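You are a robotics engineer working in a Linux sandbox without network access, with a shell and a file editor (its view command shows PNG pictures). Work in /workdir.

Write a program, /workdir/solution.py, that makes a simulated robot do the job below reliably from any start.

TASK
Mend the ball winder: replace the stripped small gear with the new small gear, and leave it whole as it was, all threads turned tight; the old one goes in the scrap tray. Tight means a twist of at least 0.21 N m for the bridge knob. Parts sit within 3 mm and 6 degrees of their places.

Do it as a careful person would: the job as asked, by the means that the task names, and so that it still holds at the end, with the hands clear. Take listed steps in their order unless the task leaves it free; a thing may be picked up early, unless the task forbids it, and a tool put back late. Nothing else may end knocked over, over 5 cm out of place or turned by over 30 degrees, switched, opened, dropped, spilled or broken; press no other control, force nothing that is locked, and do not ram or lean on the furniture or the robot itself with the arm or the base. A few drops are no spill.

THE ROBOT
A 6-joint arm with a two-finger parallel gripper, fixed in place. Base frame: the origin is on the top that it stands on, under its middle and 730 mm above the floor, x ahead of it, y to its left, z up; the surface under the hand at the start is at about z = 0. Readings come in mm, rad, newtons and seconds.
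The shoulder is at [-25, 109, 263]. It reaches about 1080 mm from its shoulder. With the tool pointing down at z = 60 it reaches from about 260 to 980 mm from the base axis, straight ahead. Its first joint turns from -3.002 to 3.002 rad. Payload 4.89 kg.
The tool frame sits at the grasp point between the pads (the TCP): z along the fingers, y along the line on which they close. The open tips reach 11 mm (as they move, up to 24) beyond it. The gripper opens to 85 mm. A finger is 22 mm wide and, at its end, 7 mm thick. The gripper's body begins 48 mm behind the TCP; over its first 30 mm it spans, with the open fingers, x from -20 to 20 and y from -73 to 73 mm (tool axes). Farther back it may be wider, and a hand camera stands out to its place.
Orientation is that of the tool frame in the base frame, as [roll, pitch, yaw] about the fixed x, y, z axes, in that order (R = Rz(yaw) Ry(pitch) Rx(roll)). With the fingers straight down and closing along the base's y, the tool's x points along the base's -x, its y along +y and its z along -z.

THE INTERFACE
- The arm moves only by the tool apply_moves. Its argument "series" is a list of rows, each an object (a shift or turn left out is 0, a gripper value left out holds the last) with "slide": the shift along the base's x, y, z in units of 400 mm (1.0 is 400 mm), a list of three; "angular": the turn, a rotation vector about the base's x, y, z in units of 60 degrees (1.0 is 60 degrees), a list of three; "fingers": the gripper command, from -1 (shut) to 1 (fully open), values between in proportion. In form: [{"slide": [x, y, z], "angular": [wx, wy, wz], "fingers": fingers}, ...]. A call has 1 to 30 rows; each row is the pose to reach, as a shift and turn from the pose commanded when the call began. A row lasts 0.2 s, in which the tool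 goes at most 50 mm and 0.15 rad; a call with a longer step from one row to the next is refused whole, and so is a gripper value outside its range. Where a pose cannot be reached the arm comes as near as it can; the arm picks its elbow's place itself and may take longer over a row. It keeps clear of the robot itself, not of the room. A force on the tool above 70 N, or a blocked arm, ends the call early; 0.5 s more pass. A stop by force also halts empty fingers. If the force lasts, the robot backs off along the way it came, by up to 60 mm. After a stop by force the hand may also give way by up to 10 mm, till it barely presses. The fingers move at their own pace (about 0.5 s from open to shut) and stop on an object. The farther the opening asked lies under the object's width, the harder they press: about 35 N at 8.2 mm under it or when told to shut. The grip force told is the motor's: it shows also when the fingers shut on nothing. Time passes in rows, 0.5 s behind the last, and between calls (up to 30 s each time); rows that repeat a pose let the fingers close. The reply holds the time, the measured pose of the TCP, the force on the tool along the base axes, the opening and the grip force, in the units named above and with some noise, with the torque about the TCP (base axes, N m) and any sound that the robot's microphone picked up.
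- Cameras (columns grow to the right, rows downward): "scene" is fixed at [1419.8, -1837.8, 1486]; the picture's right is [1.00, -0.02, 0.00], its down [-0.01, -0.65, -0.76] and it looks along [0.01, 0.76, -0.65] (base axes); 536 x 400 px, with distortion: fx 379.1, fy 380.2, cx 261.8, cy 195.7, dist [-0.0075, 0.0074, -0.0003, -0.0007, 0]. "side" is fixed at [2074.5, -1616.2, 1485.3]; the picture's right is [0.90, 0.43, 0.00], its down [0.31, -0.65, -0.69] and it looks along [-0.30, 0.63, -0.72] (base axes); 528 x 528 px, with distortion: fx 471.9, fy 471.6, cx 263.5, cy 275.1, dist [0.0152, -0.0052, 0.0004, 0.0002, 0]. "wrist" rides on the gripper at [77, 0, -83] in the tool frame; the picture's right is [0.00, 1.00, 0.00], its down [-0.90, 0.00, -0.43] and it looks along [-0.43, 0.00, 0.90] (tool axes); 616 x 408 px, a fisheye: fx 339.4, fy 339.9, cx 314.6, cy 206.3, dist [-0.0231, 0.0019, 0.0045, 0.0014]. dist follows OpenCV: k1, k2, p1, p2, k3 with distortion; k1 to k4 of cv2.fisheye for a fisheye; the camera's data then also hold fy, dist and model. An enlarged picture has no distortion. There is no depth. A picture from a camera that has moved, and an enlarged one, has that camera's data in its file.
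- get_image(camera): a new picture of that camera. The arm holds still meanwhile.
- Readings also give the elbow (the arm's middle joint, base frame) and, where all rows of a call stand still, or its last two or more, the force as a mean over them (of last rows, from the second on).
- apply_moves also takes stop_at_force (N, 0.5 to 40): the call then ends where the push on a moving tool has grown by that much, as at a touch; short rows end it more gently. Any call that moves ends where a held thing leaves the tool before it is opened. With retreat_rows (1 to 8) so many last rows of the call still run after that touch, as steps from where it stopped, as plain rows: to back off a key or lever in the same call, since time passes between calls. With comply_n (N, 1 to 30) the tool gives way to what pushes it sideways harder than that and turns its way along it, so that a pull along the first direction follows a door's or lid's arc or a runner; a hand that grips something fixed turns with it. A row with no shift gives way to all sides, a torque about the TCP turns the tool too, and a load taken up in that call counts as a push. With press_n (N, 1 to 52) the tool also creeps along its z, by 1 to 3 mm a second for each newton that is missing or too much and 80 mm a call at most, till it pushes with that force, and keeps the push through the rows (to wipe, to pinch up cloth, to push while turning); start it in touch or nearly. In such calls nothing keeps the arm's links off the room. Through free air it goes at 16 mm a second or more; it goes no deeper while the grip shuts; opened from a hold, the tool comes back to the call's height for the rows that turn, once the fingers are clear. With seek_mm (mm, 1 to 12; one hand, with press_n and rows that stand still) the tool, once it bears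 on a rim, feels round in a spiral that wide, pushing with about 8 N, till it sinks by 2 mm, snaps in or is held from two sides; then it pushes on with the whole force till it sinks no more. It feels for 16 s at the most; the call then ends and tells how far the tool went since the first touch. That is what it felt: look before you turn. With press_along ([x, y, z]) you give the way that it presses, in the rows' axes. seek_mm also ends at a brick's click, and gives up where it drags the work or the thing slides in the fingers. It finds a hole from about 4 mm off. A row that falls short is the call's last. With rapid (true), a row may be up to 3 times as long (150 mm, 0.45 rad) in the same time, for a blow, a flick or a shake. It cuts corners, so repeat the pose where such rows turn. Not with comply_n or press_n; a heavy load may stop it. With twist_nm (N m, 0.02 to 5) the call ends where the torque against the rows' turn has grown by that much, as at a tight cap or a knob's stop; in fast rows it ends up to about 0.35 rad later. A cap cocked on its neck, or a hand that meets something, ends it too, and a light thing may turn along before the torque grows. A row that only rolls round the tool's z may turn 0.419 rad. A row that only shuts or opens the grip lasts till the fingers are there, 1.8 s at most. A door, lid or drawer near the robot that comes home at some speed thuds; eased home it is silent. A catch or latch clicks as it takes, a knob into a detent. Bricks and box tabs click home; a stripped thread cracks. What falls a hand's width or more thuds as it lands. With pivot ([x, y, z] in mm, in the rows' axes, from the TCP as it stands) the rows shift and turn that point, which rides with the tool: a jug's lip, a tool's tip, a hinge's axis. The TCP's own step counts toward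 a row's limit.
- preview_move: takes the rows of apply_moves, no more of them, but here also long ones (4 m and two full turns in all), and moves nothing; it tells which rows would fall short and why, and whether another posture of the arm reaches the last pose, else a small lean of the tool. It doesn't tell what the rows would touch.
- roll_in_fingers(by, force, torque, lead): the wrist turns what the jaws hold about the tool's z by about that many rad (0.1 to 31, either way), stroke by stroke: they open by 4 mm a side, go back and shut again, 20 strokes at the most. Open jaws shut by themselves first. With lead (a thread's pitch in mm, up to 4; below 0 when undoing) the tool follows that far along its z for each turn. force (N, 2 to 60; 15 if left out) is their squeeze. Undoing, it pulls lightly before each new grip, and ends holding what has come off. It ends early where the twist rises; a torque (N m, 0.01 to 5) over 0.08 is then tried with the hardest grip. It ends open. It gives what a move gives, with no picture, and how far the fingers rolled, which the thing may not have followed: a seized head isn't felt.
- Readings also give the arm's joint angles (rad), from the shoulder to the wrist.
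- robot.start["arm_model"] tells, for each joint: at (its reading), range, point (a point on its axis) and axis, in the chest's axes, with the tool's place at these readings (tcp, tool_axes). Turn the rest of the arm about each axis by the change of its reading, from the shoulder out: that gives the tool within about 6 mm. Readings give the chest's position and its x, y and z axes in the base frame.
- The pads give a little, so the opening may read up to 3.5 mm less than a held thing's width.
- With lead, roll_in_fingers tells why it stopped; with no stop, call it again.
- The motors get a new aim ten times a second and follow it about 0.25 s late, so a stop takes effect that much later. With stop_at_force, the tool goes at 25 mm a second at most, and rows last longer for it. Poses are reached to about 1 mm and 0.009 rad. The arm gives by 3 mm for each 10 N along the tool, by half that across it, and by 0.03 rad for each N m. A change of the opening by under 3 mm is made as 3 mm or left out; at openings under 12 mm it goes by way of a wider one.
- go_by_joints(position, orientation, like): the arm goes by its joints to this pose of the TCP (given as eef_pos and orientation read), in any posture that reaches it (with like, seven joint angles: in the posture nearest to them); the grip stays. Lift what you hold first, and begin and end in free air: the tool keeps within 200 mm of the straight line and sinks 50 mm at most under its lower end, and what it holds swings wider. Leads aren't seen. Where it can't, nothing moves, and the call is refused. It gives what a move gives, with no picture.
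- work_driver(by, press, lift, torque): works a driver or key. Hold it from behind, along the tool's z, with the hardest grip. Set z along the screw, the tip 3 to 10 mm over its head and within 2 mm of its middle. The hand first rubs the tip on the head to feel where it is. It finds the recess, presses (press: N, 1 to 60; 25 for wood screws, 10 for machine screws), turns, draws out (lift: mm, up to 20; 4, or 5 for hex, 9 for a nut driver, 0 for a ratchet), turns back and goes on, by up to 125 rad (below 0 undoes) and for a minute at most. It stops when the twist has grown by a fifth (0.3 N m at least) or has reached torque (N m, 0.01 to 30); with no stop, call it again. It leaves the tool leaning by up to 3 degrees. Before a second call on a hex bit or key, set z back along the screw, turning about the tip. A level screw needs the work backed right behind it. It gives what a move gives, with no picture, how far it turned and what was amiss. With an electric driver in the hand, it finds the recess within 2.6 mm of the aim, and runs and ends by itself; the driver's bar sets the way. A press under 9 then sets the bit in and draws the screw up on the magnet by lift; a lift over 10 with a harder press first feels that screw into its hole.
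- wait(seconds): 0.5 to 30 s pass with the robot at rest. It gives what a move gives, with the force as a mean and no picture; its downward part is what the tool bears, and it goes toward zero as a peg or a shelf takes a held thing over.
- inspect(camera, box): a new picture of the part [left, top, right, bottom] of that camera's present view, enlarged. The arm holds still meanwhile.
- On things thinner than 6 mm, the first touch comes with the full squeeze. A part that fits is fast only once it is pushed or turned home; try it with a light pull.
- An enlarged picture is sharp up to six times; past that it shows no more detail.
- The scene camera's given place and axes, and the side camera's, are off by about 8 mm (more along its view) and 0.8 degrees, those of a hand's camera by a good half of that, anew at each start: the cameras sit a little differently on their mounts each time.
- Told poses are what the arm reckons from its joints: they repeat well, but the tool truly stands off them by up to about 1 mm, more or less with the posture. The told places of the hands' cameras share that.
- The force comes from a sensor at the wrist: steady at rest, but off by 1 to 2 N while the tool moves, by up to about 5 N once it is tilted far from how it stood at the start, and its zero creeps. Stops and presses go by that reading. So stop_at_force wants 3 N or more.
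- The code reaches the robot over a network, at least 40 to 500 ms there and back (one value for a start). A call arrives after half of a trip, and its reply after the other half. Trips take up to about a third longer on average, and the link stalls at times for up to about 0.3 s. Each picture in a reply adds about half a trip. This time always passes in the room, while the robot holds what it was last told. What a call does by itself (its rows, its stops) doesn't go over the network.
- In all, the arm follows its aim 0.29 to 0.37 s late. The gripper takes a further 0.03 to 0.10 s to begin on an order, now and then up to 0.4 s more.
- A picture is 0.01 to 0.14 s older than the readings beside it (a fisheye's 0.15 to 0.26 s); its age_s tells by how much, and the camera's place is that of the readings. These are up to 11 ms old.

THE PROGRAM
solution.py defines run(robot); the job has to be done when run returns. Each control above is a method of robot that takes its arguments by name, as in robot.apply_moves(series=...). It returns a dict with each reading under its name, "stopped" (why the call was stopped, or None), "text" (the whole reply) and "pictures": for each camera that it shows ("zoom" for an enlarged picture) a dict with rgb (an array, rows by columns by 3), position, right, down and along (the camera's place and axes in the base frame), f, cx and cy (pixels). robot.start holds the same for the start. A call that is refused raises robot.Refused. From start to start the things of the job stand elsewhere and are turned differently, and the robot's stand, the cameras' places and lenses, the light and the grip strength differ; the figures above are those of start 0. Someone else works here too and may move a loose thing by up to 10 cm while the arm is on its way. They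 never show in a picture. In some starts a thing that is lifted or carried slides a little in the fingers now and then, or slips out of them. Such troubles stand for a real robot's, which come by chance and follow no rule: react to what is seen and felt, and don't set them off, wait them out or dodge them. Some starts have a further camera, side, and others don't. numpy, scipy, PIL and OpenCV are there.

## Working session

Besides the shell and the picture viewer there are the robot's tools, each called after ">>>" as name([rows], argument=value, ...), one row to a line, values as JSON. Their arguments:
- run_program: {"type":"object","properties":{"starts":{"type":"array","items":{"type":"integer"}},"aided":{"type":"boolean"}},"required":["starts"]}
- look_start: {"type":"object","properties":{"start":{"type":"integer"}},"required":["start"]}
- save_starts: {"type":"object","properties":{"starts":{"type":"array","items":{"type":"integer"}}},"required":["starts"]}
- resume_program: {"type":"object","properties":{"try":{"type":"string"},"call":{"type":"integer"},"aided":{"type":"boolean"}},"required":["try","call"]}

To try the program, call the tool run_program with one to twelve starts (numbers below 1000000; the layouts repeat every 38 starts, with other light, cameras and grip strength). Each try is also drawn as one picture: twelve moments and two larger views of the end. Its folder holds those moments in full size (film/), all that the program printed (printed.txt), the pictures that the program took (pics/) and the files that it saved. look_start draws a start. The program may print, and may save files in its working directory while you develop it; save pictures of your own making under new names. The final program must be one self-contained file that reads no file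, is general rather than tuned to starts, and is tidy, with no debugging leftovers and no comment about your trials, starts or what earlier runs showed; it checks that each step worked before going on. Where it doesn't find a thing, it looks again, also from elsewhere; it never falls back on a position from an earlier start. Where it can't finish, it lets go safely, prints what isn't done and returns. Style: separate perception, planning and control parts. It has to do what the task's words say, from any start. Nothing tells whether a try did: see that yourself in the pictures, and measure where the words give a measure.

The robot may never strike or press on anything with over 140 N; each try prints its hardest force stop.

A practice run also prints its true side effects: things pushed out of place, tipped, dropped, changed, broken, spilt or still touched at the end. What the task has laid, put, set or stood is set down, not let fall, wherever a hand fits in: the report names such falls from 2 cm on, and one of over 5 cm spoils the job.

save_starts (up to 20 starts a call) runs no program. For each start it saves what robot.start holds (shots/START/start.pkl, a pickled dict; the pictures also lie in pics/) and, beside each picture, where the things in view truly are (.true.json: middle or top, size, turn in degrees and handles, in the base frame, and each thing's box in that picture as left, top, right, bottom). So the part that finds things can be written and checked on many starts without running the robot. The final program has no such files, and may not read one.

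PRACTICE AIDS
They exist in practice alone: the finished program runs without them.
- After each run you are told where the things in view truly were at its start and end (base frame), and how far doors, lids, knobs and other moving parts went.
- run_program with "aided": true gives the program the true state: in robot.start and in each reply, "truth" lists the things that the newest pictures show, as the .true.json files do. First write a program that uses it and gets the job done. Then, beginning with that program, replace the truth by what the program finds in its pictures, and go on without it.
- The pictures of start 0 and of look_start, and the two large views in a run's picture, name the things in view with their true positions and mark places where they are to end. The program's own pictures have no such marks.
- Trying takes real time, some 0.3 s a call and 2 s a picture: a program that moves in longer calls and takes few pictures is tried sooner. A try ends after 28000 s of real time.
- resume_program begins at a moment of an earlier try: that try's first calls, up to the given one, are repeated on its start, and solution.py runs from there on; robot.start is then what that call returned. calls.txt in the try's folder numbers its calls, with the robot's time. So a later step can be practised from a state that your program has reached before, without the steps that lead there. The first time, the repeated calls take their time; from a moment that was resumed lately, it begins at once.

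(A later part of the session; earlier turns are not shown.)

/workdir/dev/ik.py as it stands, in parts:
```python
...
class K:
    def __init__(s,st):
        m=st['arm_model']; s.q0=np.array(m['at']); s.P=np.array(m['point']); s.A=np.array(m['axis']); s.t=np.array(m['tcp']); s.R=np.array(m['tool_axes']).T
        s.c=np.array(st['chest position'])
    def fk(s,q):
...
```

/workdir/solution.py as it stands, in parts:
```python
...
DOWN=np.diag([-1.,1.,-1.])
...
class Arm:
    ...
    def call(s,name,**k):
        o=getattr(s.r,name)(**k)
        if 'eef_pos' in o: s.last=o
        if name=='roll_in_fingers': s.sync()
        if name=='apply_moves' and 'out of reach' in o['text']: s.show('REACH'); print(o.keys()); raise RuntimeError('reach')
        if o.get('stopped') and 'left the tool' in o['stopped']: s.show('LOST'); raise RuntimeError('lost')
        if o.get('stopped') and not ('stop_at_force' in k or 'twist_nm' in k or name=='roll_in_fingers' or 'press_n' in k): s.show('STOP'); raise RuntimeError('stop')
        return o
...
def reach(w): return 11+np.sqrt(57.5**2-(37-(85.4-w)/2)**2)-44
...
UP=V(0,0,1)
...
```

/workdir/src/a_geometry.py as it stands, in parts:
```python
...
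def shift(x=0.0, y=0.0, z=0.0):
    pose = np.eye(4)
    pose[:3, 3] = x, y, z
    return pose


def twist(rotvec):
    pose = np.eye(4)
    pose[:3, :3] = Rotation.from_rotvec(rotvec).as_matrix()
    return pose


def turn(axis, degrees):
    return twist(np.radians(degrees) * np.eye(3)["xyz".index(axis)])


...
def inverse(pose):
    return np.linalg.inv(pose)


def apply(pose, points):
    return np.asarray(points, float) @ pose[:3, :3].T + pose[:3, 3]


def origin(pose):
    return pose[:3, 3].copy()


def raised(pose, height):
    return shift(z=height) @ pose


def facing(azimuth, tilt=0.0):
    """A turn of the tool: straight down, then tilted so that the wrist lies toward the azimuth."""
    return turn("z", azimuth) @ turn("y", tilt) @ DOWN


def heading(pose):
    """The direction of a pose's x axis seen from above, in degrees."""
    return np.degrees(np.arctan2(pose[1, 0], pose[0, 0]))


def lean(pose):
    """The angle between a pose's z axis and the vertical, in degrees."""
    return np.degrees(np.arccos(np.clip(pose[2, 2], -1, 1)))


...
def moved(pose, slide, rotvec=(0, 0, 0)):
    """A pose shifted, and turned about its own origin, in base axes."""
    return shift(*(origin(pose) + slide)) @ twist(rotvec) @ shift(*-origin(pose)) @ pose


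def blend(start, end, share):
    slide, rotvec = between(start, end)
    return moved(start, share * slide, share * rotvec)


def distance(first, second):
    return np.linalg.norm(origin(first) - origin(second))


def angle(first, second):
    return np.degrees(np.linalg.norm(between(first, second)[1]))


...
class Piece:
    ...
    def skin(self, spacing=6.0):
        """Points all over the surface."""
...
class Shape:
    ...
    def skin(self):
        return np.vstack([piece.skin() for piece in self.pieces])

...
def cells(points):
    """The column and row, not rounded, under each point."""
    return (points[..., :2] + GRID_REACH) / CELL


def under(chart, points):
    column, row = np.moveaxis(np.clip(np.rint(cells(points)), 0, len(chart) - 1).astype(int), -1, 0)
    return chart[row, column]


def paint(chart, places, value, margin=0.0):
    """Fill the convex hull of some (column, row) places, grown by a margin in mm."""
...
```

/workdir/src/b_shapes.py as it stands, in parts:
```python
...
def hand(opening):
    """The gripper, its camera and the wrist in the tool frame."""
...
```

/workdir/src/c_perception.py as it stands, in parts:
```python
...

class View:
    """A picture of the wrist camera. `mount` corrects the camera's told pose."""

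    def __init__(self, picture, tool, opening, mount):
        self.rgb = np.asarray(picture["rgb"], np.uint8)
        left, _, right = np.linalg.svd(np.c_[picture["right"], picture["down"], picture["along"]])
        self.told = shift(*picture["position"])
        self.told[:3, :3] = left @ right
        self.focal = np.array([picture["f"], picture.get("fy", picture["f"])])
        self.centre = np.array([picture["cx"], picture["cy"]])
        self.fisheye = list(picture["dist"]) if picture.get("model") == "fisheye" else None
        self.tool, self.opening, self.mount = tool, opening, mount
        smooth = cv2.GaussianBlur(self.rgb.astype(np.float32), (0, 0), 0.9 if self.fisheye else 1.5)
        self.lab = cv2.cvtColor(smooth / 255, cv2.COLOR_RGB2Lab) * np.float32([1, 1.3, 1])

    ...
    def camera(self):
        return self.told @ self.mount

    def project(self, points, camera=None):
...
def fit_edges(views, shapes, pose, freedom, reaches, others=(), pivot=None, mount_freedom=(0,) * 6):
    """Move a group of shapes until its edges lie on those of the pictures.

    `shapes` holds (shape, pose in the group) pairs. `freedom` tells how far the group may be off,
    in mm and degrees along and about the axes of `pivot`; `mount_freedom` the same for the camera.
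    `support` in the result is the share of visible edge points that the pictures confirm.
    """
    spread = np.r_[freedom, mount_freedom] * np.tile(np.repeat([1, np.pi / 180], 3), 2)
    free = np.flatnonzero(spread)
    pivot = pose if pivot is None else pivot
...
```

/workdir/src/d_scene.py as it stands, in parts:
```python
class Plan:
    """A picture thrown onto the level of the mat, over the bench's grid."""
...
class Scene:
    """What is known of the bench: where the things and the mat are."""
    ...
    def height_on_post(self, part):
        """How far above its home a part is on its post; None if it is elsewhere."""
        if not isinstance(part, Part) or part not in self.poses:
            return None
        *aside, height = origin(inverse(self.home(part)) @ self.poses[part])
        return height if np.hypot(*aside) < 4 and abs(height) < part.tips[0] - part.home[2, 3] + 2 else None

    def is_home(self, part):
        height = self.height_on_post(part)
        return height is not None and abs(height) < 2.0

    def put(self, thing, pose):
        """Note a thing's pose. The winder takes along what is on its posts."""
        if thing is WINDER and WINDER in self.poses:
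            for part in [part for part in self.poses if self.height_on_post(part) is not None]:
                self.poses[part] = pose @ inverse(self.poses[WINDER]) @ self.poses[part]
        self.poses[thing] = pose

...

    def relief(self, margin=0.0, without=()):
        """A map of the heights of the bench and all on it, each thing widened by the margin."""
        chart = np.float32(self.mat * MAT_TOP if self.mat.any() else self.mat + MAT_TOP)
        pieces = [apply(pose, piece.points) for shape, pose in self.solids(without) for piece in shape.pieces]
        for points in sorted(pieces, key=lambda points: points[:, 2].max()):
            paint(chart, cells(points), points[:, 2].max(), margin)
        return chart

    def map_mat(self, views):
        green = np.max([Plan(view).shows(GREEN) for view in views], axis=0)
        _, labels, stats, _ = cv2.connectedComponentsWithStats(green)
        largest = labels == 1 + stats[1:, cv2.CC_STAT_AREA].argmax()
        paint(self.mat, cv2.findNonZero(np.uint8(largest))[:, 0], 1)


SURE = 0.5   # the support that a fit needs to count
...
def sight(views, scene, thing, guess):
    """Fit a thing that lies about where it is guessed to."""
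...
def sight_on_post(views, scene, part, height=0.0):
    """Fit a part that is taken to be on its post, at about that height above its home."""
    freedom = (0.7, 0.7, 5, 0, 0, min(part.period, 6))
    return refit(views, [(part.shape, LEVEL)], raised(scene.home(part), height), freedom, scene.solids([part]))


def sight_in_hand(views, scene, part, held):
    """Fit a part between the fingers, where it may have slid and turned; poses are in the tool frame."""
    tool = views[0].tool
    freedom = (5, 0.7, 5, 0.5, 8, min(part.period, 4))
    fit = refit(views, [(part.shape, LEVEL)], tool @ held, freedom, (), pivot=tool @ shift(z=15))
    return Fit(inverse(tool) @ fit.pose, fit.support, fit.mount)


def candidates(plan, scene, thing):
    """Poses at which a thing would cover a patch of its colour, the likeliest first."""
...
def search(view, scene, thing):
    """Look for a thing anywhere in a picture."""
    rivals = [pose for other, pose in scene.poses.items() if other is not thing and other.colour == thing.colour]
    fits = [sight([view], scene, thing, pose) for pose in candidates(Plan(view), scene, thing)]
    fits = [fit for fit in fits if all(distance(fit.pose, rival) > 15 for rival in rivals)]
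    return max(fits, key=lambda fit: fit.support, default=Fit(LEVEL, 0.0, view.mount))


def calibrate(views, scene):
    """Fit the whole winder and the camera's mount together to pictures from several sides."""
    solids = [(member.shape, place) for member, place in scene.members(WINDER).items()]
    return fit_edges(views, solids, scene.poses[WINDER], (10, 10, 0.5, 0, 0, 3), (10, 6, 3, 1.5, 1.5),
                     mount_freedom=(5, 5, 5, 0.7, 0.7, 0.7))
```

```bash
cd /workdir; python3 - <<'E'
s=open('src/d_scene.py').read()
s=s[:s.index('def calibrate')]+'''def calibrate(views, guess, mount):
    """Fit the whole winder and the camera's mount together, best to pictures from several sides."""
    for view in views:
        view.mount = mount
    solids = [(WINDER.shape, LEVEL)] + [(part.shape, part.home) for part in COVERING]
    return fit_edges(views, solids, guess, (10, 10, 0.5, 0, 0, 3), (12, 8, 5, 3, 1.5, 1.5),
                     mount_freedom=(5, 5, 5, 0.7, 0.7, 0.7))

'''
open('src/d_scene.py','w').write(s)
E
cat > src/e_planning.py <<'E'

# ======================================================================================
# Planning
# ======================================================================================

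STANDOFF = 60.0   # the hand comes to a grasp, and leaves it, along its fingers from this far
HEADROOM = 12.0   # kept under the hand and its load on the way


class Trouble(Exception):
    """A step did not go as planned."""


class Kinematics:
    """The arm's joints, to tell which poses it takes up with ease."""

    MOST_BACKWARD = -0.19   # rad; the upper arm is kept from leaning into the room behind

    def __init__(self, start):
        model, chest = start["arm_model"], np.array(start["chest position"])
        real = np.any(model["axis"], axis=1)
        self.angles, self.limits, self.axes = (np.array(model[key])[real] for key in ("at", "range", "axis"))
        self.points = np.array(model["point"])[real] + chest
        self.tool = shift(*(chest + model["tcp"]))
        self.tool[:3, :3] = np.transpose(model["tool_axes"])

    def polar(self, pose):
        """A tool pose as radius, bearing and height about the first joint, and azimuth, tilt and roll."""
        x, y = pose[:2, 3] - self.points[0, :2]
        turns = Rotation.from_matrix((pose @ DOWN)[:3, :3]).as_euler("ZYX")
        return np.r_[np.hypot(x, y), np.arctan2(y, x), pose[2, 3], turns]

    def cartesian(self, polar):
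        radius, bearing, height, *turns = polar
        place = self.points[0, :2] + radius * np.array([np.cos(bearing), np.sin(bearing)])
        return shift(*place, height) @ twist(Rotation.from_euler("ZYX", turns).as_rotvec()) @ DOWN

    def forward(self, angles):
        """The tool's poses and Jacobians for many sets of joint angles."""
        frames, axes, points = np.tile(LEVEL, (len(angles), 1, 1)), [], []
        for axis, point, turned in zip(self.axes, self.points, (angles - self.angles).T):
            axes.append(frames[:, :3, :3] @ axis)
            points.append(frames[:, :3, :3] @ point + frames[:, :3, 3])
            joint = np.tile(LEVEL, (len(angles), 1, 1))
            joint[:, :3, :3] = Rotation.from_rotvec(turned[:, None] * axis).as_matrix()
            joint[:, :3, 3] = point - joint[:, :3, :3] @ point
            frames = frames @ joint
        tools = frames @ self.tool
        columns = [np.c_[np.cross(axis, tools[:, :3, 3] - point), 300 * axis] for axis, point in zip(axes, points)]
        return tools, np.stack(columns, axis=2)

    def allows(self, *poses):
        change = np.array([self.polar(pose) for pose in poses]) - self.polar(self.tool)
        angles, poses = np.tile(self.angles, (len(poses), 1)), np.array(poses)
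        angles[:, 0] += change[:, 1]
        angles[:, 5] += change[:, 1] - change[:, 3]
        for _ in range(12):
            tools, jacobians = self.forward(angles)
            turns = Rotation.from_matrix(poses[:, :3, :3] @ tools[:, :3, :3].transpose(0, 2, 1)).as_rotvec()
            errors = np.c_[poses[:, :3, 3] - tools[:, :3, 3], 300 * turns]
            steps = (np.linalg.pinv(jacobians) @ errors[..., None])[..., 0]
            angles += steps / np.maximum(np.abs(steps).max(axis=1, keepdims=True) / 0.4, 1)
        within = (angles > self.limits[:, 0] + 0.05) & (angles < self.limits[:, 1] - 0.05)
        supple = (angles[:, 2] > 0.35) & (np.sin(angles[:, 4]) > 0.25)
        return bool(np.abs(errors).max() < 1 and within.all() and supple.all() and angles[:, 1].min() > self.MOST_BACKWARD)


def intrusion(relief, pose, points):
    """How deep some points reach into a relief; below 0 if they stay clear."""
    placed = apply(pose, points)
    return (under(relief, placed) - placed[:, 2]).max()


def taut(heights):
    """The lowest line without dips that stays above the heights."""
    stations = np.arange(len(heights))
    corners = np.vstack([np.c_[stations, heights], [(0, -1), (stations[-1], -1)]])
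    top = sorted(index for index in ConvexHull(corners).vertices if index < len(heights))
    return np.interp(stations, top, heights[top])


def standoff(tool):
    return tool @ shift(z=-STANDOFF)


class Planner:
    def __init__(self, start, scene):
        self.scene = scene
        self.arm = Kinematics(start)
        picture = start["pictures"]["wrist"]
        self.lens = inverse(tool_pose(start)) @ camera_pose(picture)

    def route(self, start, goal, load):
        """A low arc from above the start to above the goal, on which the load's points stay clear."""
        count = int(max(distance(start, goal) / 8, angle(start, goal) / 2)) + 2
        poses = [self.arm.cartesian(polar) for polar in np.linspace(self.arm.polar(start), self.arm.polar(goal), count)]
        relief = self.scene.relief(HEADROOM)
        lifts = taut(np.array([max(intrusion(relief, pose, load) + HEADROOM, 0) for pose in poses]))
        return [raised(pose, lift) for pose, lift in zip(poses, lifts)]

    def viewpoint(self, target, span, azimuths=(0, -40, 40), tilts=(25, 10, 45)):
        """A tool pose from which a point shows above the fingers; None if none is within reach."""
        ahead = heading(self.scene.poses[WINDER]) + FRONT if WINDER in self.scene.poses else 0.0
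        seen_at = apply(self.lens @ turn("x", 12), (0, 0, span))
        poses = (shift(*target) @ facing(ahead + azimuth, tilt) @ shift(*-seen_at)
                 for azimuth in azimuths for tilt in tilts)
        return next((pose for pose in poses if self.arm.allows(pose)), None)

    def lookouts(self):
        """Poses from which to search for the winder."""
        return [self.viewpoint(apply(turn("z", bearing), (560, 0, 0)), 510) for bearing in (50, 25, 0, 65)]

    def overviews(self):
        """Poses from which the mat is seen, to the left and right of the winder and in front of it."""
        places = ((-170, -45), (250, -45), (45, -120), (-330, -45), (400, -45), (45, 60))
        return [self.viewpoint(apply(self.scene.poses[WINDER], (x, y, 0)), 400) for x, y in places]

    def sides(self):
        """Poses from which the winder is seen from several sides."""
        middle = apply(self.scene.poses[WINDER], (45, 0, 30))
        return [self.viewpoint(middle, 330, *turns) for turns in
                (((70, 50), (0, 15)), ((-70, -50), (0, 15)), ((0,), (0, 10)), ((0,), (55, 45)))]

    def can_work(self, part, tool, relief):
        """Whether the open hand has room at a pose, and the arm reaches it and the space over it."""
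        fingers = hand(part.opening).skin
        return (max(intrusion(relief, pose, fingers) for pose in (tool, standoff(tool))) < 1
                and self.arm.allows(tool, standoff(tool), raised(tool, 100)))

    def turns(self, part):
        """The turns about its axis that leave a part as it is, the smallest first."""
        step = part.period or 15
        return [turn("z", step * count) for count in sorted(range(-int(179 / step), int(180 / step) + 1), key=abs)]

    def grasp(self, part):
        """The tool's pose, in the part's frame, at which to take it."""
        if self.scene.height_on_post(part) is not None:
            return part.grasp
        grasps = [spin @ part.grasp for spin in self.turns(part)]
        for margin in (8, 2):
            relief = self.scene.relief(margin, without=[part])
            for grasp in grasps:
                if self.can_work(part, self.scene.poses[part] @ grasp, relief):
                    return grasp
        raise Trouble("the hand has no room to take it")

    def place_in_tray(self, part, held):
        tray = self.scene.poses[TRAY]
        floor = shift(*origin(tray) + TRAY_FLOOR * UP) @ turn("z", heading(self.scene.poses[WINDER]))
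        relief = self.scene.relief(8, without=[TRAY])
        for spin in self.turns(part):
            if self.can_work(part, floor @ spin @ inverse(held), relief):
                return floor @ spin
        raise Trouble("the hand cannot get to the scrap tray")

    def lanes(self):
        """The poses at which the hand will work beside the winder, with its openings there."""
        poses = [(self.scene.home(NEW_GEAR) @ NEW_GEAR.grasp, PLATTER.opening)]
        if NEW_GEAR in self.scene.poses and not self.scene.is_home(NEW_GEAR):
            poses.append((self.scene.poses[NEW_GEAR] @ self.grasp(NEW_GEAR), NEW_GEAR.opening))
            poses.append((self.place_in_tray(OLD_GEAR, inverse(OLD_GEAR.grasp)) @ OLD_GEAR.grasp, OLD_GEAR.opening))
        return poses

    def parking(self, part, held):
        """Where to set a part down, leaving room for the bulkier parts that are still to come off."""
        lanes, booked = self.lanes(), []
        later = COVERING[COVERING.index(part) + 1:] if part in COVERING else ()
        for other in (BRIDGE, PLATTER):
            if other in later and self.scene.is_home(other):
                booked.append((other.shape, self.free_spot(other, inverse(other.grasp), booked, lanes)))
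                lanes.append((booked[-1][1] @ other.grasp, other.opening))
        return self.free_spot(part, held, booked, lanes)

    def free_spot(self, part, held, booked, lanes):
        """The free place on the mat nearest to a part's home; things there must stay under the lanes."""
        home = self.scene.home(part)
        ceiling = np.full(GRID.shape[:2], np.inf, np.float32)
        pieces = [apply(tool, piece.points) for tool, opening in lanes for piece in hand(opening).pieces]
        for points in sorted(pieces, key=lambda points: -points[:, 2].min()):
            paint(ceiling, cells(points), points[:, 2].min(), 20)
        inland = cv2.distanceTransform(self.scene.mat, cv2.DIST_L2, 5) * CELL
        places = GRID[::6, ::6][self.scene.mat[::6, ::6] > 0]
        places = np.c_[places, np.full(len(places), MAT_TOP)]
        for spacing in (40, 28, 16):
            relief, spots = self.scene.relief(spacing, extra=booked), []
            for yaw in (0, 90, 45, -30):
                spin = turn("z", heading(home) + yaw) @ shift(*-part.shape.middle * [1, 1, 0])
                points = places[:, None] + apply(spin, part.shape.skin[::3])
                fits = ((under(relief, points) <= MAT_TOP) & (under(inland, points) > spacing)
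                        & (under(ceiling, points) > points[..., 2] + 10)).all(axis=1)
                spots += [(np.linalg.norm(place - apply(home, part.shape.middle)) + 3 * abs(yaw), shift(*place) @ spin)
                          for place in places[fits]]
            relief = self.scene.relief(spacing / 2, extra=booked)
            for _, spot in sorted(spots, key=lambda entry: entry[0])[:400]:
                tool = spot @ inverse(held)
                if self.can_work(part, tool, relief) and self.arm.allows(raised(tool, 220)):
                    return spot
        raise Trouble(f"there is no free place for the {part.name}")

E
cat > src/f_control.py <<'E'

# ======================================================================================
# Control
# ======================================================================================

FULL_OPENING = 85.0
MOST_ROWS = 30
BRISK, CAREFUL, GUARDED, FEELING = 45.0, 30.0, 5.0, 1.5   # mm a row


def spaced(path, step, swing=0.14):
    """Poses along a path, after its first, that lie at most `step` mm and `swing` rad apart."""
    legs = [max(distance(*leg) / step, np.radians(angle(*leg)) / swing) + 1e-9 for leg in zip(path, path[1:])]
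    ends = np.r_[0, np.cumsum(legs)]
    stations = np.interp(np.linspace(0, ends[-1], int(np.ceil(ends[-1])) + 1)[1:], ends, np.arange(len(path)))
    indices = np.minimum(stations.astype(int), len(legs) - 1)
    return [blend(path[index], path[index + 1], station - index) for index, station in zip(indices, stations)]


class Arm:
    """The robot's controls in terms of poses. `aim` is the pose last commanded."""

    def __init__(self, robot):
        self.robot = robot
        self.reading = robot.start
        self.aim = self.pose
        self.sounds = ""

    @property
    def pose(self):
        return tool_pose(self.reading)

    @property
    def force(self):
        return np.array(self.reading.get("mean force") or self.reading["ft_force"])

    @property
    def opening(self):
        return self.reading["width"]

    def holds(self, part):
        return self.reading["gripper_force"] > 10 and abs(self.opening - part.width) < 4.5

    def call(self, control, **arguments):
        """Work a control; gives the reason why it stopped early, if it did."""
        self.reading = getattr(self.robot, control)(**arguments)
        self.aim = self.pose
        self.sounds += str(self.reading.get("heard") or "")
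        stopped = self.reading["stopped"] or ""
        if "left the tool" in stopped:
            raise Trouble("it slipped from the fingers")
        return stopped

    def run(self, start, poses, opening=None, **limits):
        """Run from `start` through the poses, a row each. Tells whether one of the limits stopped the arm."""
        for first in range(0, len(poses), MOST_ROWS):
            batch = poses[first:first + MOST_ROWS]
            rows = [{"slide": (slide / 400).tolist(), "angular": (rotvec / np.radians(60)).tolist()}
                    for slide, rotvec in (between(start, pose) for pose in batch)]
            if opening is not None:
                rows[0]["fingers"] = 2 * opening / FULL_OPENING - 1
            stopped = self.call("apply_moves", series=rows, **limits)
            if stopped and not (limits and "asked" in stopped):
                raise Trouble(stopped)
            if stopped:
                return True
            if "out of reach" in self.reading["text"]:
                raise Trouble("the arm fell short")
            start = self.aim = batch[-1]
        return False

    def follow(self, path, step, opening=None):
        """Go through free air: straight to the path's beginning, and on along it."""
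        lead = spaced([self.pose, path[0]], step)
        rest = spaced(path, step) if len(path) > 1 else []
        self.run(self.pose, lead + lead[-1:] * (len(lead) > 1) + rest + path[-1:] * 2, opening)

    def creep(self, goal, force=6.0, step=GUARDED):
        """Go straight to a pose until something is touched; tells whether something was."""
        return self.run(self.pose, spaced([self.pose, goal], step, 0.05) + [goal] * 2, stop_at_force=force)

    def push(self, slide, step=FEELING, **limits):
        """Shift the aim, so that the arm's give loads whatever the tool is in touch with."""
        goal = moved(self.aim, slide)
        return self.run(self.aim, spaced([self.aim, goal], step) + [goal] * 2, **limits)

    def grip(self, opening):
        self.run(self.aim, [self.aim] * 3, opening)

    def seek(self):
        self.call("apply_moves", series=[{}] * 3, press_n=8, press_along=[0, 0, -1], seek_mm=5)


class Eyes:
    """The wrist camera."""

    def __init__(self, arm):
        self.arm = arm
        self.mount = LEVEL

    def look(self):
        picture = self.arm.robot.get_image(camera="wrist")["pictures"]["wrist"]
        return View(picture, self.arm.pose, self.arm.opening, self.mount)

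    def zoom(self, view, shape, pose):
        """An enlarged picture of a shape, from where the view was taken."""
        size = np.array(view.rgb.shape[1::-1])
        pixels = np.clip(view.project(apply(pose, shape.skin)), 0, size)
        half = np.clip(0.6 * np.ptp(pixels, axis=0).max(), 55, 150)
        middle = np.clip((pixels.min(axis=0) + pixels.max(axis=0)) / 2, half, size - half)
        box = np.r_[middle - half, middle + half].astype(int).tolist()
        picture = self.arm.robot.inspect(camera="wrist", box=box)["pictures"]["zoom"]
        return View(picture, self.arm.pose, self.arm.opening, self.mount)

E
cat > src/g_job.py <<'E'

class Mender:
    """The job, step by step. A step that fails raises Trouble."""

    ATTEMPTS = 6
    SWEEP = (25.0, 155.0)   # the hand's azimuths between which it clears the tall shaft when turning a knob
    TIGHT = 0.38            # N m

    def __init__(self, robot):
        self.arm = Arm(robot)
        self.eyes = Eyes(self.arm)
        self.scene = Scene()
        self.planner = Planner(robot.start, self.scene)
        self.part, self.held = None, None   # what is between the fingers, and its pose in the tool frame

    # ---- Getting about and looking ----

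    def travel(self, goal, opening=None):
        load = hand(round(max(self.arm.opening, opening or 0))).skin
        if self.part:
            load = np.vstack([load, apply(self.held, self.part.shape.skin)])
        path = self.planner.route(self.arm.pose, goal, load)
        if WINDER in self.scene.poses and not self.planner.arm.allows(*path[len(path) // 4::3]):
            raise Trouble("the arm cannot go that way")
        self.arm.follow(path, CAREFUL if self.part else BRISK, opening)
        if distance(self.arm.pose, goal) > 3 and self.arm.creep(goal):
            raise Trouble("the hand met something on its way")

    def tour(self, poses):
        """Pictures from each of the poses that there is."""
        for pose in poses:
            if pose is not None:
                self.travel(pose, None if self.part else FULL_OPENING)
                yield self.eyes.look()

    def survey(self):
        """Find the winder, calibrate the camera on it, and find the mat, the new gear and the tray."""
        for view in self.tour(self.planner.lookouts()):
            fits = [calibrate([view], guess, LEVEL) for guess in candidates(Plan(view), self.scene, WINDER)]
            fit = max(fits, key=lambda fit: fit.support, default=None)
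            if fit and fit.support > SURE:
                break
        else:
            raise Trouble("the winder was not found")
        self.scene.put(WINDER, fit.pose)
        self.scene.fixtures = [(BACKDROP, fit.pose)]
        for part in (*COVERING, OLD_GEAR):
            self.scene.put(part, self.scene.home(part))
        overviews = list(self.tour(self.planner.overviews()[:2]))
        views = overviews + list(self.tour(self.planner.sides()))
        fit = calibrate(views, fit.pose, LEVEL)
        if fit.support < SURE:
            raise Trouble("the pictures of the winder do not agree")
        self.eyes.mount = fit.mount
        self.scene.put(WINDER, fit.pose)
        self.scene.map_mat(overviews)
        for thing in (NEW_GEAR, TRAY):
            if not any(self.spot(view, thing) for view in overviews):
                self.find(thing)

    def spot(self, view, thing):
        """Look for a thing in a picture: where it was, on its post, and all over. Tells whether it is there."""
        guess = self.scene.poses.get(thing)
        looks = [lambda: search(view, self.scene, thing)]
        if isinstance(thing, Part):
            looks.insert(0, lambda: sight_on_post([view], self.scene, thing, self.scene.height_on_post(thing) or 0))
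        if guess is not None and self.scene.height_on_post(thing) is None:
            looks.insert(0, lambda: sight([view], self.scene, thing, guess))
        for look in looks:
            fit = look()
            if fit.support > SURE:
                self.scene.put(thing, fit.pose)
                return True
        return False

    def find(self, thing, near=None):
        """Look for a thing from several places, first above the point where it is thought to be."""
        above = [] if near is None else [self.planner.viewpoint(near, 300)]
        if not any(self.spot(view, thing) for view in self.tour(above + self.planner.overviews())):
            raise Trouble(f"the {thing.name} was not found")

    def locate(self, thing):
        """Bring a thing's pose up to date from where the hand is. Tells whether it is still where it was."""
        before, view = self.scene.poses[thing], self.eyes.look()
        if self.scene.height_on_post(thing) is not None and not self.spot(view, WINDER):
            self.find(WINDER, origin(self.scene.poses[WINDER]))
            return False
        if not self.spot(view, thing):
            self.find(thing, origin(before))
            return False
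        return distance(before, self.scene.poses[thing]) < 5

    def check_hold(self, view):
        """Bring the pose of the part between the fingers up to date."""
        zoom = self.eyes.zoom(view, self.part.shape, self.arm.pose @ self.held)
        fit = sight_in_hand([zoom, view], self.scene, self.part, self.held)
        if not self.arm.holds(self.part) or fit.support < SURE:
            raise Trouble("it does not sit in the fingers as it should")
        self.held = fit.pose

    # ---- Taking and letting go ----

    def reach_for(self, part):
        """Bring the open fingers round a part, following it if it is moved meanwhile."""
        for _ in range(self.ATTEMPTS):
            if part not in self.scene.poses:
                self.find(part)
            grasp = self.planner.grasp(part)
            self.travel(standoff(self.scene.poses[part] @ grasp), part.opening)
            if not self.locate(part):
                continue
            tool = self.scene.poses[part] @ grasp
            self.arm.follow([standoff(tool)], CAREFUL)
            self.arm.creep(tool)
            if distance(self.arm.pose, tool) < 2.5:
                view = self.eyes.look()
                fit = sight([self.eyes.zoom(view, part.shape, self.scene.poses[part]), view], self.scene, part,
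                            self.scene.poses[part])
                if fit.support > SURE and distance(fit.pose @ grasp, tool) < 3:
                    self.scene.put(part, fit.pose)
                    self.arm.creep(fit.pose @ grasp, step=FEELING)
                    return
            self.arm.follow([standoff(tool)], CAREFUL)
        raise Trouble("the hand does not get round it")

    def take(self, part):
        """Grip a part and lift it clear of its post or of the ground."""
        self.reach_for(part)
        height = self.scene.height_on_post(part)
        self.held = inverse(self.arm.pose) @ self.scene.poses[part]
        if part.joint == "screws" and height is not None:
            height += self.unscrew(part)
        else:
            self.arm.grip(0)
        if not self.arm.holds(part):
            raise Trouble("the fingers missed it")
        self.part, self.held[1, 3] = part, 0.0
        del self.scene.poses[part]
        if height is None:
            self.arm.follow([raised(self.arm.pose, HEADROOM + 3)], GUARDED)
            return
        clear = raised(self.arm.pose, part.tips[0] - part.home[2, 3] - height + HEADROOM)
        if self.arm.push(6 * UP, stop_at_force=16) or self.arm.creep(clear, 12):
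            raise Trouble("it does not come off")

    def release(self):
        """Open the fingers and draw them back."""
        part, self.part = self.part, None
        self.scene.put(part, self.arm.pose @ self.held)
        self.arm.grip(part.opening)
        self.arm.follow([standoff(self.arm.pose)], CAREFUL / 2)

    def set_down(self, place):
        """Lower the held part, which hangs over the place, until it stands; then let go."""
        part, tool = self.part, place @ inverse(self.held)
        if self.arm.creep(raised(tool, 5)) or not self.arm.creep(raised(tool, -14), 4, FEELING):
            raise Trouble("it did not come to stand where expected")
        self.release()
        self.scene.put(part, shift(*origin(place)) @ turn("z", heading(self.scene.poses[part])))
        self.locate(part)

    def park(self):
        place = self.planner.parking(self.part, self.held)
        self.travel(raised(place, HEADROOM + 3) @ inverse(self.held))
        self.check_hold(self.eyes.look())
        self.arm.follow([raised(place, HEADROOM + 3) @ inverse(self.held)], GUARDED)
        self.set_down(place)

    def scrap(self):
        part = self.part
        for _ in range(self.ATTEMPTS):
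            place = self.planner.place_in_tray(part, self.held)
            self.travel(standoff(raised(place, 40) @ inverse(self.held)))
            if self.locate(TRAY):
                break
        else:
            raise Trouble("the scrap tray does not stay put")
        self.check_hold(self.eyes.look())
        place = self.planner.place_in_tray(part, self.held)
        self.travel(raised(place, 40) @ inverse(self.held))
        self.set_down(place)
        if not self.in_tray(part):
            raise Trouble("it is not in the scrap tray")

    def in_tray(self, part):
        middle = apply(inverse(self.scene.poses[TRAY]) @ self.scene.poses[part], part.shape.middle)
        return np.abs(middle[:2]).max() < 35 and middle[2] < 35

    # ---- Putting parts on ----

    def line_up(self, tip, spin):
        """Hold the part right over its post, a little above the tip."""
        def aim():
            gap = tip + HEADROOM - self.part.home[2, 3]
            return raised(self.scene.home(self.part), gap) @ spin @ inverse(self.held)

        if tip == self.part.tips[0]:
            self.travel(aim())
        for _ in range(self.ATTEMPTS):
            if distance(self.arm.pose, aim()) > 3 and self.arm.creep(aim()):
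                raise Trouble("it met something over its post")
            view = self.eyes.look()
            self.check_hold(view)
            self.scene.put(self.part, self.arm.pose @ self.held)
            seen = sight([view], self.scene, WINDER, self.scene.poses[WINDER])
            del self.scene.poses[self.part]
            if seen.support < SURE:
                raise Trouble("the winder is not where it was")
            self.scene.put(WINDER, seen.pose)
            small = distance(self.arm.pose, aim()) < 2 and angle(self.arm.pose, aim()) < 1.5
            self.arm.creep(aim(), step=FEELING)
            if small:
                return
        raise Trouble("it does not line up with its post")

    def above_home(self):
        return origin(inverse(self.scene.home(self.part)) @ self.arm.pose @ self.held)[2]

    def slide_on(self, rest):
        """Lower the held part on its post, giving way to the side, till it bears at most `rest` above its home."""
        unloaded, sought = self.arm.force, 0
        for _ in range(25):
            height = self.above_home()
            near = min(abs(height + self.part.home[2, 3] - tip) for tip in self.part.tips) < HEADROOM + 2
            slow = near or height < rest + 14
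            depth = 18 if slow else min(height - rest - 10, 45)
            aside = (self.arm.force - unloaded) * [1, 1, 0]
            if np.linalg.norm(aside) > 2:
                self.arm.push(0.12 * aside)
            if not self.arm.push(-depth * UP, FEELING if slow else GUARDED, stop_at_force=7):
                continue
            if self.above_home() < rest:
                return
            if height - self.above_home() < 1.5:
                sought += 1
                if sought > 2:
                    break
                self.arm.seek()
        raise Trouble("it does not go down on its post")

    def snap_on(self):
        for depth in (7, 2, 2):
            self.arm.push(-depth * UP, 1.0)
            if "snap" in self.arm.sounds:
                break
        self.arm.push(origin(self.arm.pose) - origin(self.arm.aim))
        if "snap" not in self.arm.sounds:
            raise Trouble("it does not snap home")

    def put_on(self):
        part = self.part
        spin = turn("z", self.SWEEP[1]) if part.joint == "screws" else LEVEL
        if part.period < 360:
            off = heading(self.held @ part.grasp)
            self.held = self.held @ turn("z", -part.period * round(off / part.period) if part.period else -off)
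        for tip in part.tips:
            self.line_up(tip, spin)
        self.arm.sounds = ""
        self.slide_on({"slides": 2.0, "snaps": 3.5, "screws": 10.0}[part.joint])
        if part.joint == "snaps":
            self.snap_on()
        if part.joint == "screws":
            self.screw_on(part)
        self.release()
        self.scene.put(part, self.scene.home(part))
        if not self.locate(part) or not self.scene.is_home(part):
            raise Trouble("it does not sit in its place")

    # ---- The knobs ----

    def knob_hand(self, centre, azimuth):
        return shift(*centre) @ facing(heading(self.scene.poses[WINDER]) + FRONT + azimuth)

    def regrip(self, knob, centre, azimuth):
        """Open the fingers, swing them round the knob to an azimuth, and shut them."""
        here, there = moved(self.arm.aim, centre - origin(self.arm.aim)), self.knob_hand(centre, azimuth)
        self.arm.run(self.arm.aim, [here] * 2 + spaced([here, there], BRISK, 0.4) + [there], knob.opening - 2)
        self.arm.grip(0)
        if not self.arm.holds(knob):
            raise Trouble("the fingers missed it")

    def stroke(self, centre, azimuth, load=0.0, **limits):
        """Turn the gripped knob to an azimuth, then pull it by `load` mm of the arm's give."""
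        goal = self.knob_hand(centre, azimuth)
        rows = spaced([self.arm.aim, goal], BRISK, 0.4) + [raised(goal, load)] * 3
        return self.arm.run(self.arm.aim, rows, **limits)

    def unscrew(self, knob):
        """Turn a knob off its stud; gives the height that it has gained."""
        self.arm.aim = self.arm.pose
        centre, unloaded, start = origin(self.arm.pose), self.arm.force, self.arm.pose
        lead = THREAD_PITCH * np.ptp(self.SWEEP) / 360
        for _ in range(30):
            self.regrip(knob, centre, self.SWEEP[0])
            centre = centre + lead * UP
            self.stroke(centre + 0.5 * UP, self.SWEEP[1], load=3.0)
            if self.arm.pose[2, 3] > centre[2] + 2.2 and self.arm.force[2] > unloaded[2] - 2.5:
                return self.arm.pose[2, 3] - start[2, 3]
        raise Trouble("it does not come off its stud")

    def screw_on(self, knob):
        """Turn the held knob, which rests on its stud, down to the bridge and tight."""
        lead = THREAD_PITCH * np.ptp(self.SWEEP) / 360
        centre, unloaded = origin(self.arm.pose), self.arm.force
        self.arm.push(-UP)
        self.stroke(centre - (lead + 1) * UP, self.SWEEP[0], load=4.0)
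        if self.arm.force[2] > unloaded[2] - 3:
            raise Trouble("its thread does not take")
        centre = centre - lead * UP
        for _ in range(25):
            self.regrip(knob, centre, self.SWEEP[1])
            centre = centre - lead * UP
            if self.stroke(centre - 0.5 * UP, self.SWEEP[0], twist_nm=0.15):
                break
        if abs(self.above_home()) > 2.5:
            raise Trouble("it did not come down to the bridge")
        centre, tight = origin(self.arm.pose), 0
        for _ in range(5):
            there = self.knob_hand(centre, 125)
            self.arm.grip(knob.opening - 2)
            self.arm.run(self.arm.pose, spaced([self.arm.pose, there], BRISK, 0.4) + [there])
            stopped = self.arm.call("roll_in_fingers", by=1.2, force=60, torque=self.TIGHT, lead=THREAD_PITCH)
            tight = tight + 1 if "torque asked" in stopped else 0
            if tight == 2:
                return
        raise Trouble("it does not get tight")

    # ---- The whole job ----

    def recover(self, part):
        """After a trouble: set down what is still held, get the hand clear, and see where the part is."""
        if self.part and self.arm.holds(part):
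            self.arm.creep(raised(self.arm.pose, max(part.tips[0] + HEADROOM - part.home[2, 3] - self.above_home(), 0)), 12)
            self.park()
            return
        near = origin(self.scene.poses[part] if part in self.scene.poses else self.arm.pose @ self.held)
        self.part = None
        self.arm.grip(part.opening)
        self.arm.follow([standoff(self.arm.pose)], CAREFUL / 2)
        self.find(part, near * [1, 1, 0])

    def move(self, part, deliver):
        """Take a part and deliver it, trying anew after each trouble."""
        for attempt in range(self.ATTEMPTS):
            try:
                if attempt:
                    self.recover(part)
                self.take(part)
                deliver()
                return
            except Trouble as trouble:
                print(f"{part.name}: {trouble}")
        raise Trouble(f"the {part.name} could not be moved")

    def mend(self):
        self.survey()
        for part in COVERING:
            self.move(part, self.park)
        self.move(OLD_GEAR, self.scrap)
        for part in (NEW_GEAR, *reversed(COVERING)):
            self.move(part, self.put_on)
        self.travel(self.planner.viewpoint(apply(self.scene.poses[WINDER], (45, 0, 30)), 400))


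def run(robot):
    mender = Mender(robot)
    try:
        mender.mend()
        print("The winder is mended.")
    except Trouble as trouble:
        print(f"Not done: {trouble}.")
E
python3 - <<'E'
s=open('/workdir/src/c_perception.py').read()
s=s.replace('''class View:''','''def tool_pose(reading):
    return shift(*reading["eef_pos"]) @ twist(Rotation.from_euler("xyz", reading["orientation"]).as_rotvec())


def camera_pose(picture):
    axes = np.c_[picture["right"], picture["down"], picture["along"]]
    return shift(*picture["position"]) @ twist(Rotation.from_matrix(axes).as_rotvec())


class View:''')
s=s.replace('''        left, _, right = np.linalg.svd(np.c_[picture["right"], picture["down"], picture["along"]])
        self.told = shift(*picture["position"])
        self.told[:3, :3] = left @ right
''','''        self.told = camera_pose(picture)
''')
open('/workdir/src/c_perception.py','w').write(s)
s=open('/workdir/src/d_scene.py').read()
s=s.replace('''    def relief(self, margin=0.0, without=()):''','''    def relief(self, margin=0.0, without=(), extra=()):''')
s=s.replace('''for shape, pose in self.solids(without) for piece in shape.pieces]''','''for shape, pose in [*self.solids(without), *extra]
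                  for piece in shape.pieces]''')
open('/workdir/src/d_scene.py','w').write(s)
E
cat > src/z_debug.py <<'E'


# ---------------- development only ----------------
import pickle, time, traceback
np.set_printoptions(precision=1, suppress=True, linewidth=220)
NAMES = {CAP: 'end cap', CONE: 'winding cone', PLATTER: 'platter', CRANK: 'winder crank', LEFT_KNOB: 'bridge knob', RIGHT_KNOB: 'bridge knob',
         BRIDGE: 'gear bridge', OLD_GEAR: 'stripped small gear', NEW_GEAR: 'new small gear', TRAY: 'winder scrap', WINDER: 'ball winder base'}
CENTRES = {CAP: (0, 0, 8), CONE: (0, 0, 42), PLATTER: (0, 0, 5), CRANK: (0, -22.5, 24.5), LEFT_KNOB: (0, 0, 9), RIGHT_KNOB: (0, 0, 9), BRIDGE: (56, 0, 5),
           OLD_GEAR: (0, 0, 18), NEW_GEAR: (0, 0, 18), TRAY: (0, 0, 4), WINDER: (45, 0, 83.5)}
class D: truth = []; n = 0; calls = 0; m = None; log = None; last = ''; clock = 0
def log(*a):
    print(f'[{D.calls} {D.clock:.0f}s]', *a, file=D.log, flush=True)
def six(T): return np.r_[T[:3, 3], np.degrees(Rotation.from_matrix(T[:3, :3]).as_rotvec())]
def versus(thing, pose):
    c = apply(pose, CENTRES[thing])
    L = [t for t in D.truth if t['name'] in (NAMES[thing], thing.name)]
    if not L: return f'at {c} lean {lean(pose):.1f} (no truth)'
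    t = min(L, key=lambda t: np.linalg.norm(c - (t.get('centre') or t['top'])))
    return f"at {c} err {c - (t.get('centre') or t['top'])} yaw {heading(pose):.1f}/{t['yaw']} lean {lean(pose):.1f}/{t.get('tilt')}"
class Spy:
    def __init__(s, r): s.r = r; s.start = r.start; s.Refused = r.Refused
    def __getattr__(s, name):
        def f(**k):
            o = getattr(s.r, name)(**k); D.calls += 1; D.clock = o.get('clock', D.clock)
            if o.get('pictures'): D.truth = o.get('truth') or []
            if name in ('apply_moves', 'roll_in_fingers', 'wait'):
                opts = {a: b for a, b in k.items() if a != 'series'}
                log('    .', name[:5], len(k.get('series', ())), opts or '', 'p', np.array(o['eef_pos']), 'f', np.array(o.get('mean force') or o['ft_force']), 'tz', o['torque'][2], 'w', o['width'], o['gripper_force'], o.get('heard') or '', (o['stopped'] or '')[:90],
                    'REACH' if 'out of reach' in o['text'] else '')
            return o
        return f
def wrap(owner, name, after=None, before=None):
    old = getattr(owner, name) if not isinstance(owner, dict) else owner[name]
    def new(*a, **k):
        if before: before(*a, **k)
        r = old(*a, **k)
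        if after: after(r, *a, **k)
        return r
    owner.__setitem__(name, new) if isinstance(owner, dict) else setattr(owner, name, new)
def state():
    m = D.m
    return dict(poses={t.name: p for t, p in m.scene.poses.items()}, part=m.part and m.part.name, held=m.held, mount=m.eyes.mount,
                fixtures=[p for _, p in m.scene.fixtures], mat=np.packbits(m.scene.mat))
def keep(v, *a):
    D.n += 1; D.last = f'v_{D.calls:04d}'
    pic = dict(jpg=cv2.imencode('.jpg', v.rgb, [1, 97, cv2.IMWRITE_JPEG_SAMPLING_FACTOR, cv2.IMWRITE_JPEG_SAMPLING_FACTOR_444])[1], told=v.told, focal=v.focal, centre=v.centre, fisheye=v.fisheye, tool=v.tool, opening=v.opening, truth=D.truth, **state())
    pic['mat'] = None if D.n % 10 else pic['mat']
    pickle.dump(pic, open(D.last + '.pk', 'wb'))
wrap(Eyes, 'look', keep); wrap(Eyes, 'zoom', keep)
G = globals()
wrap(G, 'sight', lambda r, views, scene, thing, guess: log('  sight', D.last, thing.name, f'{r.support:.2f}', 'moved', origin(r.pose) - origin(guess), versus(thing, r.pose)))
wrap(G, 'sight_on_post', lambda r, views, scene, thing, h=0: log('  onpost', D.last, thing.name, f'{r.support:.2f}', six(inverse(scene.home(thing)) @ r.pose), versus(thing, r.pose)))
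wrap(G, 'sight_in_hand', lambda r, views, scene, thing, held: log('  inhand', D.last, thing.name, f'{r.support:.2f}', 'slid', six(shift(z=-15) @ r.pose @ inverse(held) @ shift(z=15)), versus(thing, views[0].tool @ r.pose)))
wrap(G, 'search', lambda r, view, scene, thing: log('  SEARCH', D.last, thing.name, f'{r.support:.2f}', versus(thing, r.pose)))
wrap(G, 'calibrate', lambda r, views, *a: log('  calibrate', len(views), f'{r.support:.2f}', six(r.mount), versus(WINDER, r.pose)))
for name in ('take', 'park', 'scrap', 'put_on', 'recover', 'find', 'unscrew', 'screw_on', 'slide_on'):
    wrap(Mender, name, before=lambda m, *a, name=name: log(name.upper(), *[getattr(x, 'name', x) for x in a], m.part.name if m.part else ''))
wrap(Planner, 'parking', lambda r, p, part, held: log('  spot', part.name, six(r)))
_init = Trouble.__init__
def _trouble(s, *a): _init(s, *a); log('TROUBLE', *a, '<-', '/'.join(f.name for f in traceback.extract_stack()[-7:-1] if f.name != 'new'))
Trouble.__init__ = _trouble
wrap(Mender, '__init__', lambda r, m, robot: setattr(D, 'm', m))
_run = run
def run(robot):
    D.log = open('log.txt', 'w'); t = time.process_time()
    _run(Spy(robot)); log('cpu', time.process_time() - t)
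E
cat > dev/build.sh <<'E'
#!/bin/bash
cd /workdir
if [ "$1" = final ]; then cat src/[a-y]_*.py > solution.py; else cat src/[a-z]_*.py > solution.py; fi
python3 -m pyflakes solution.py 2>/dev/null; python3 -c "import runpy; runpy.run_path('solution.py')"; wc -l solution.py
E
chmod +x dev/build.sh; dev/build.sh
```

```text
1431 solution.py
```

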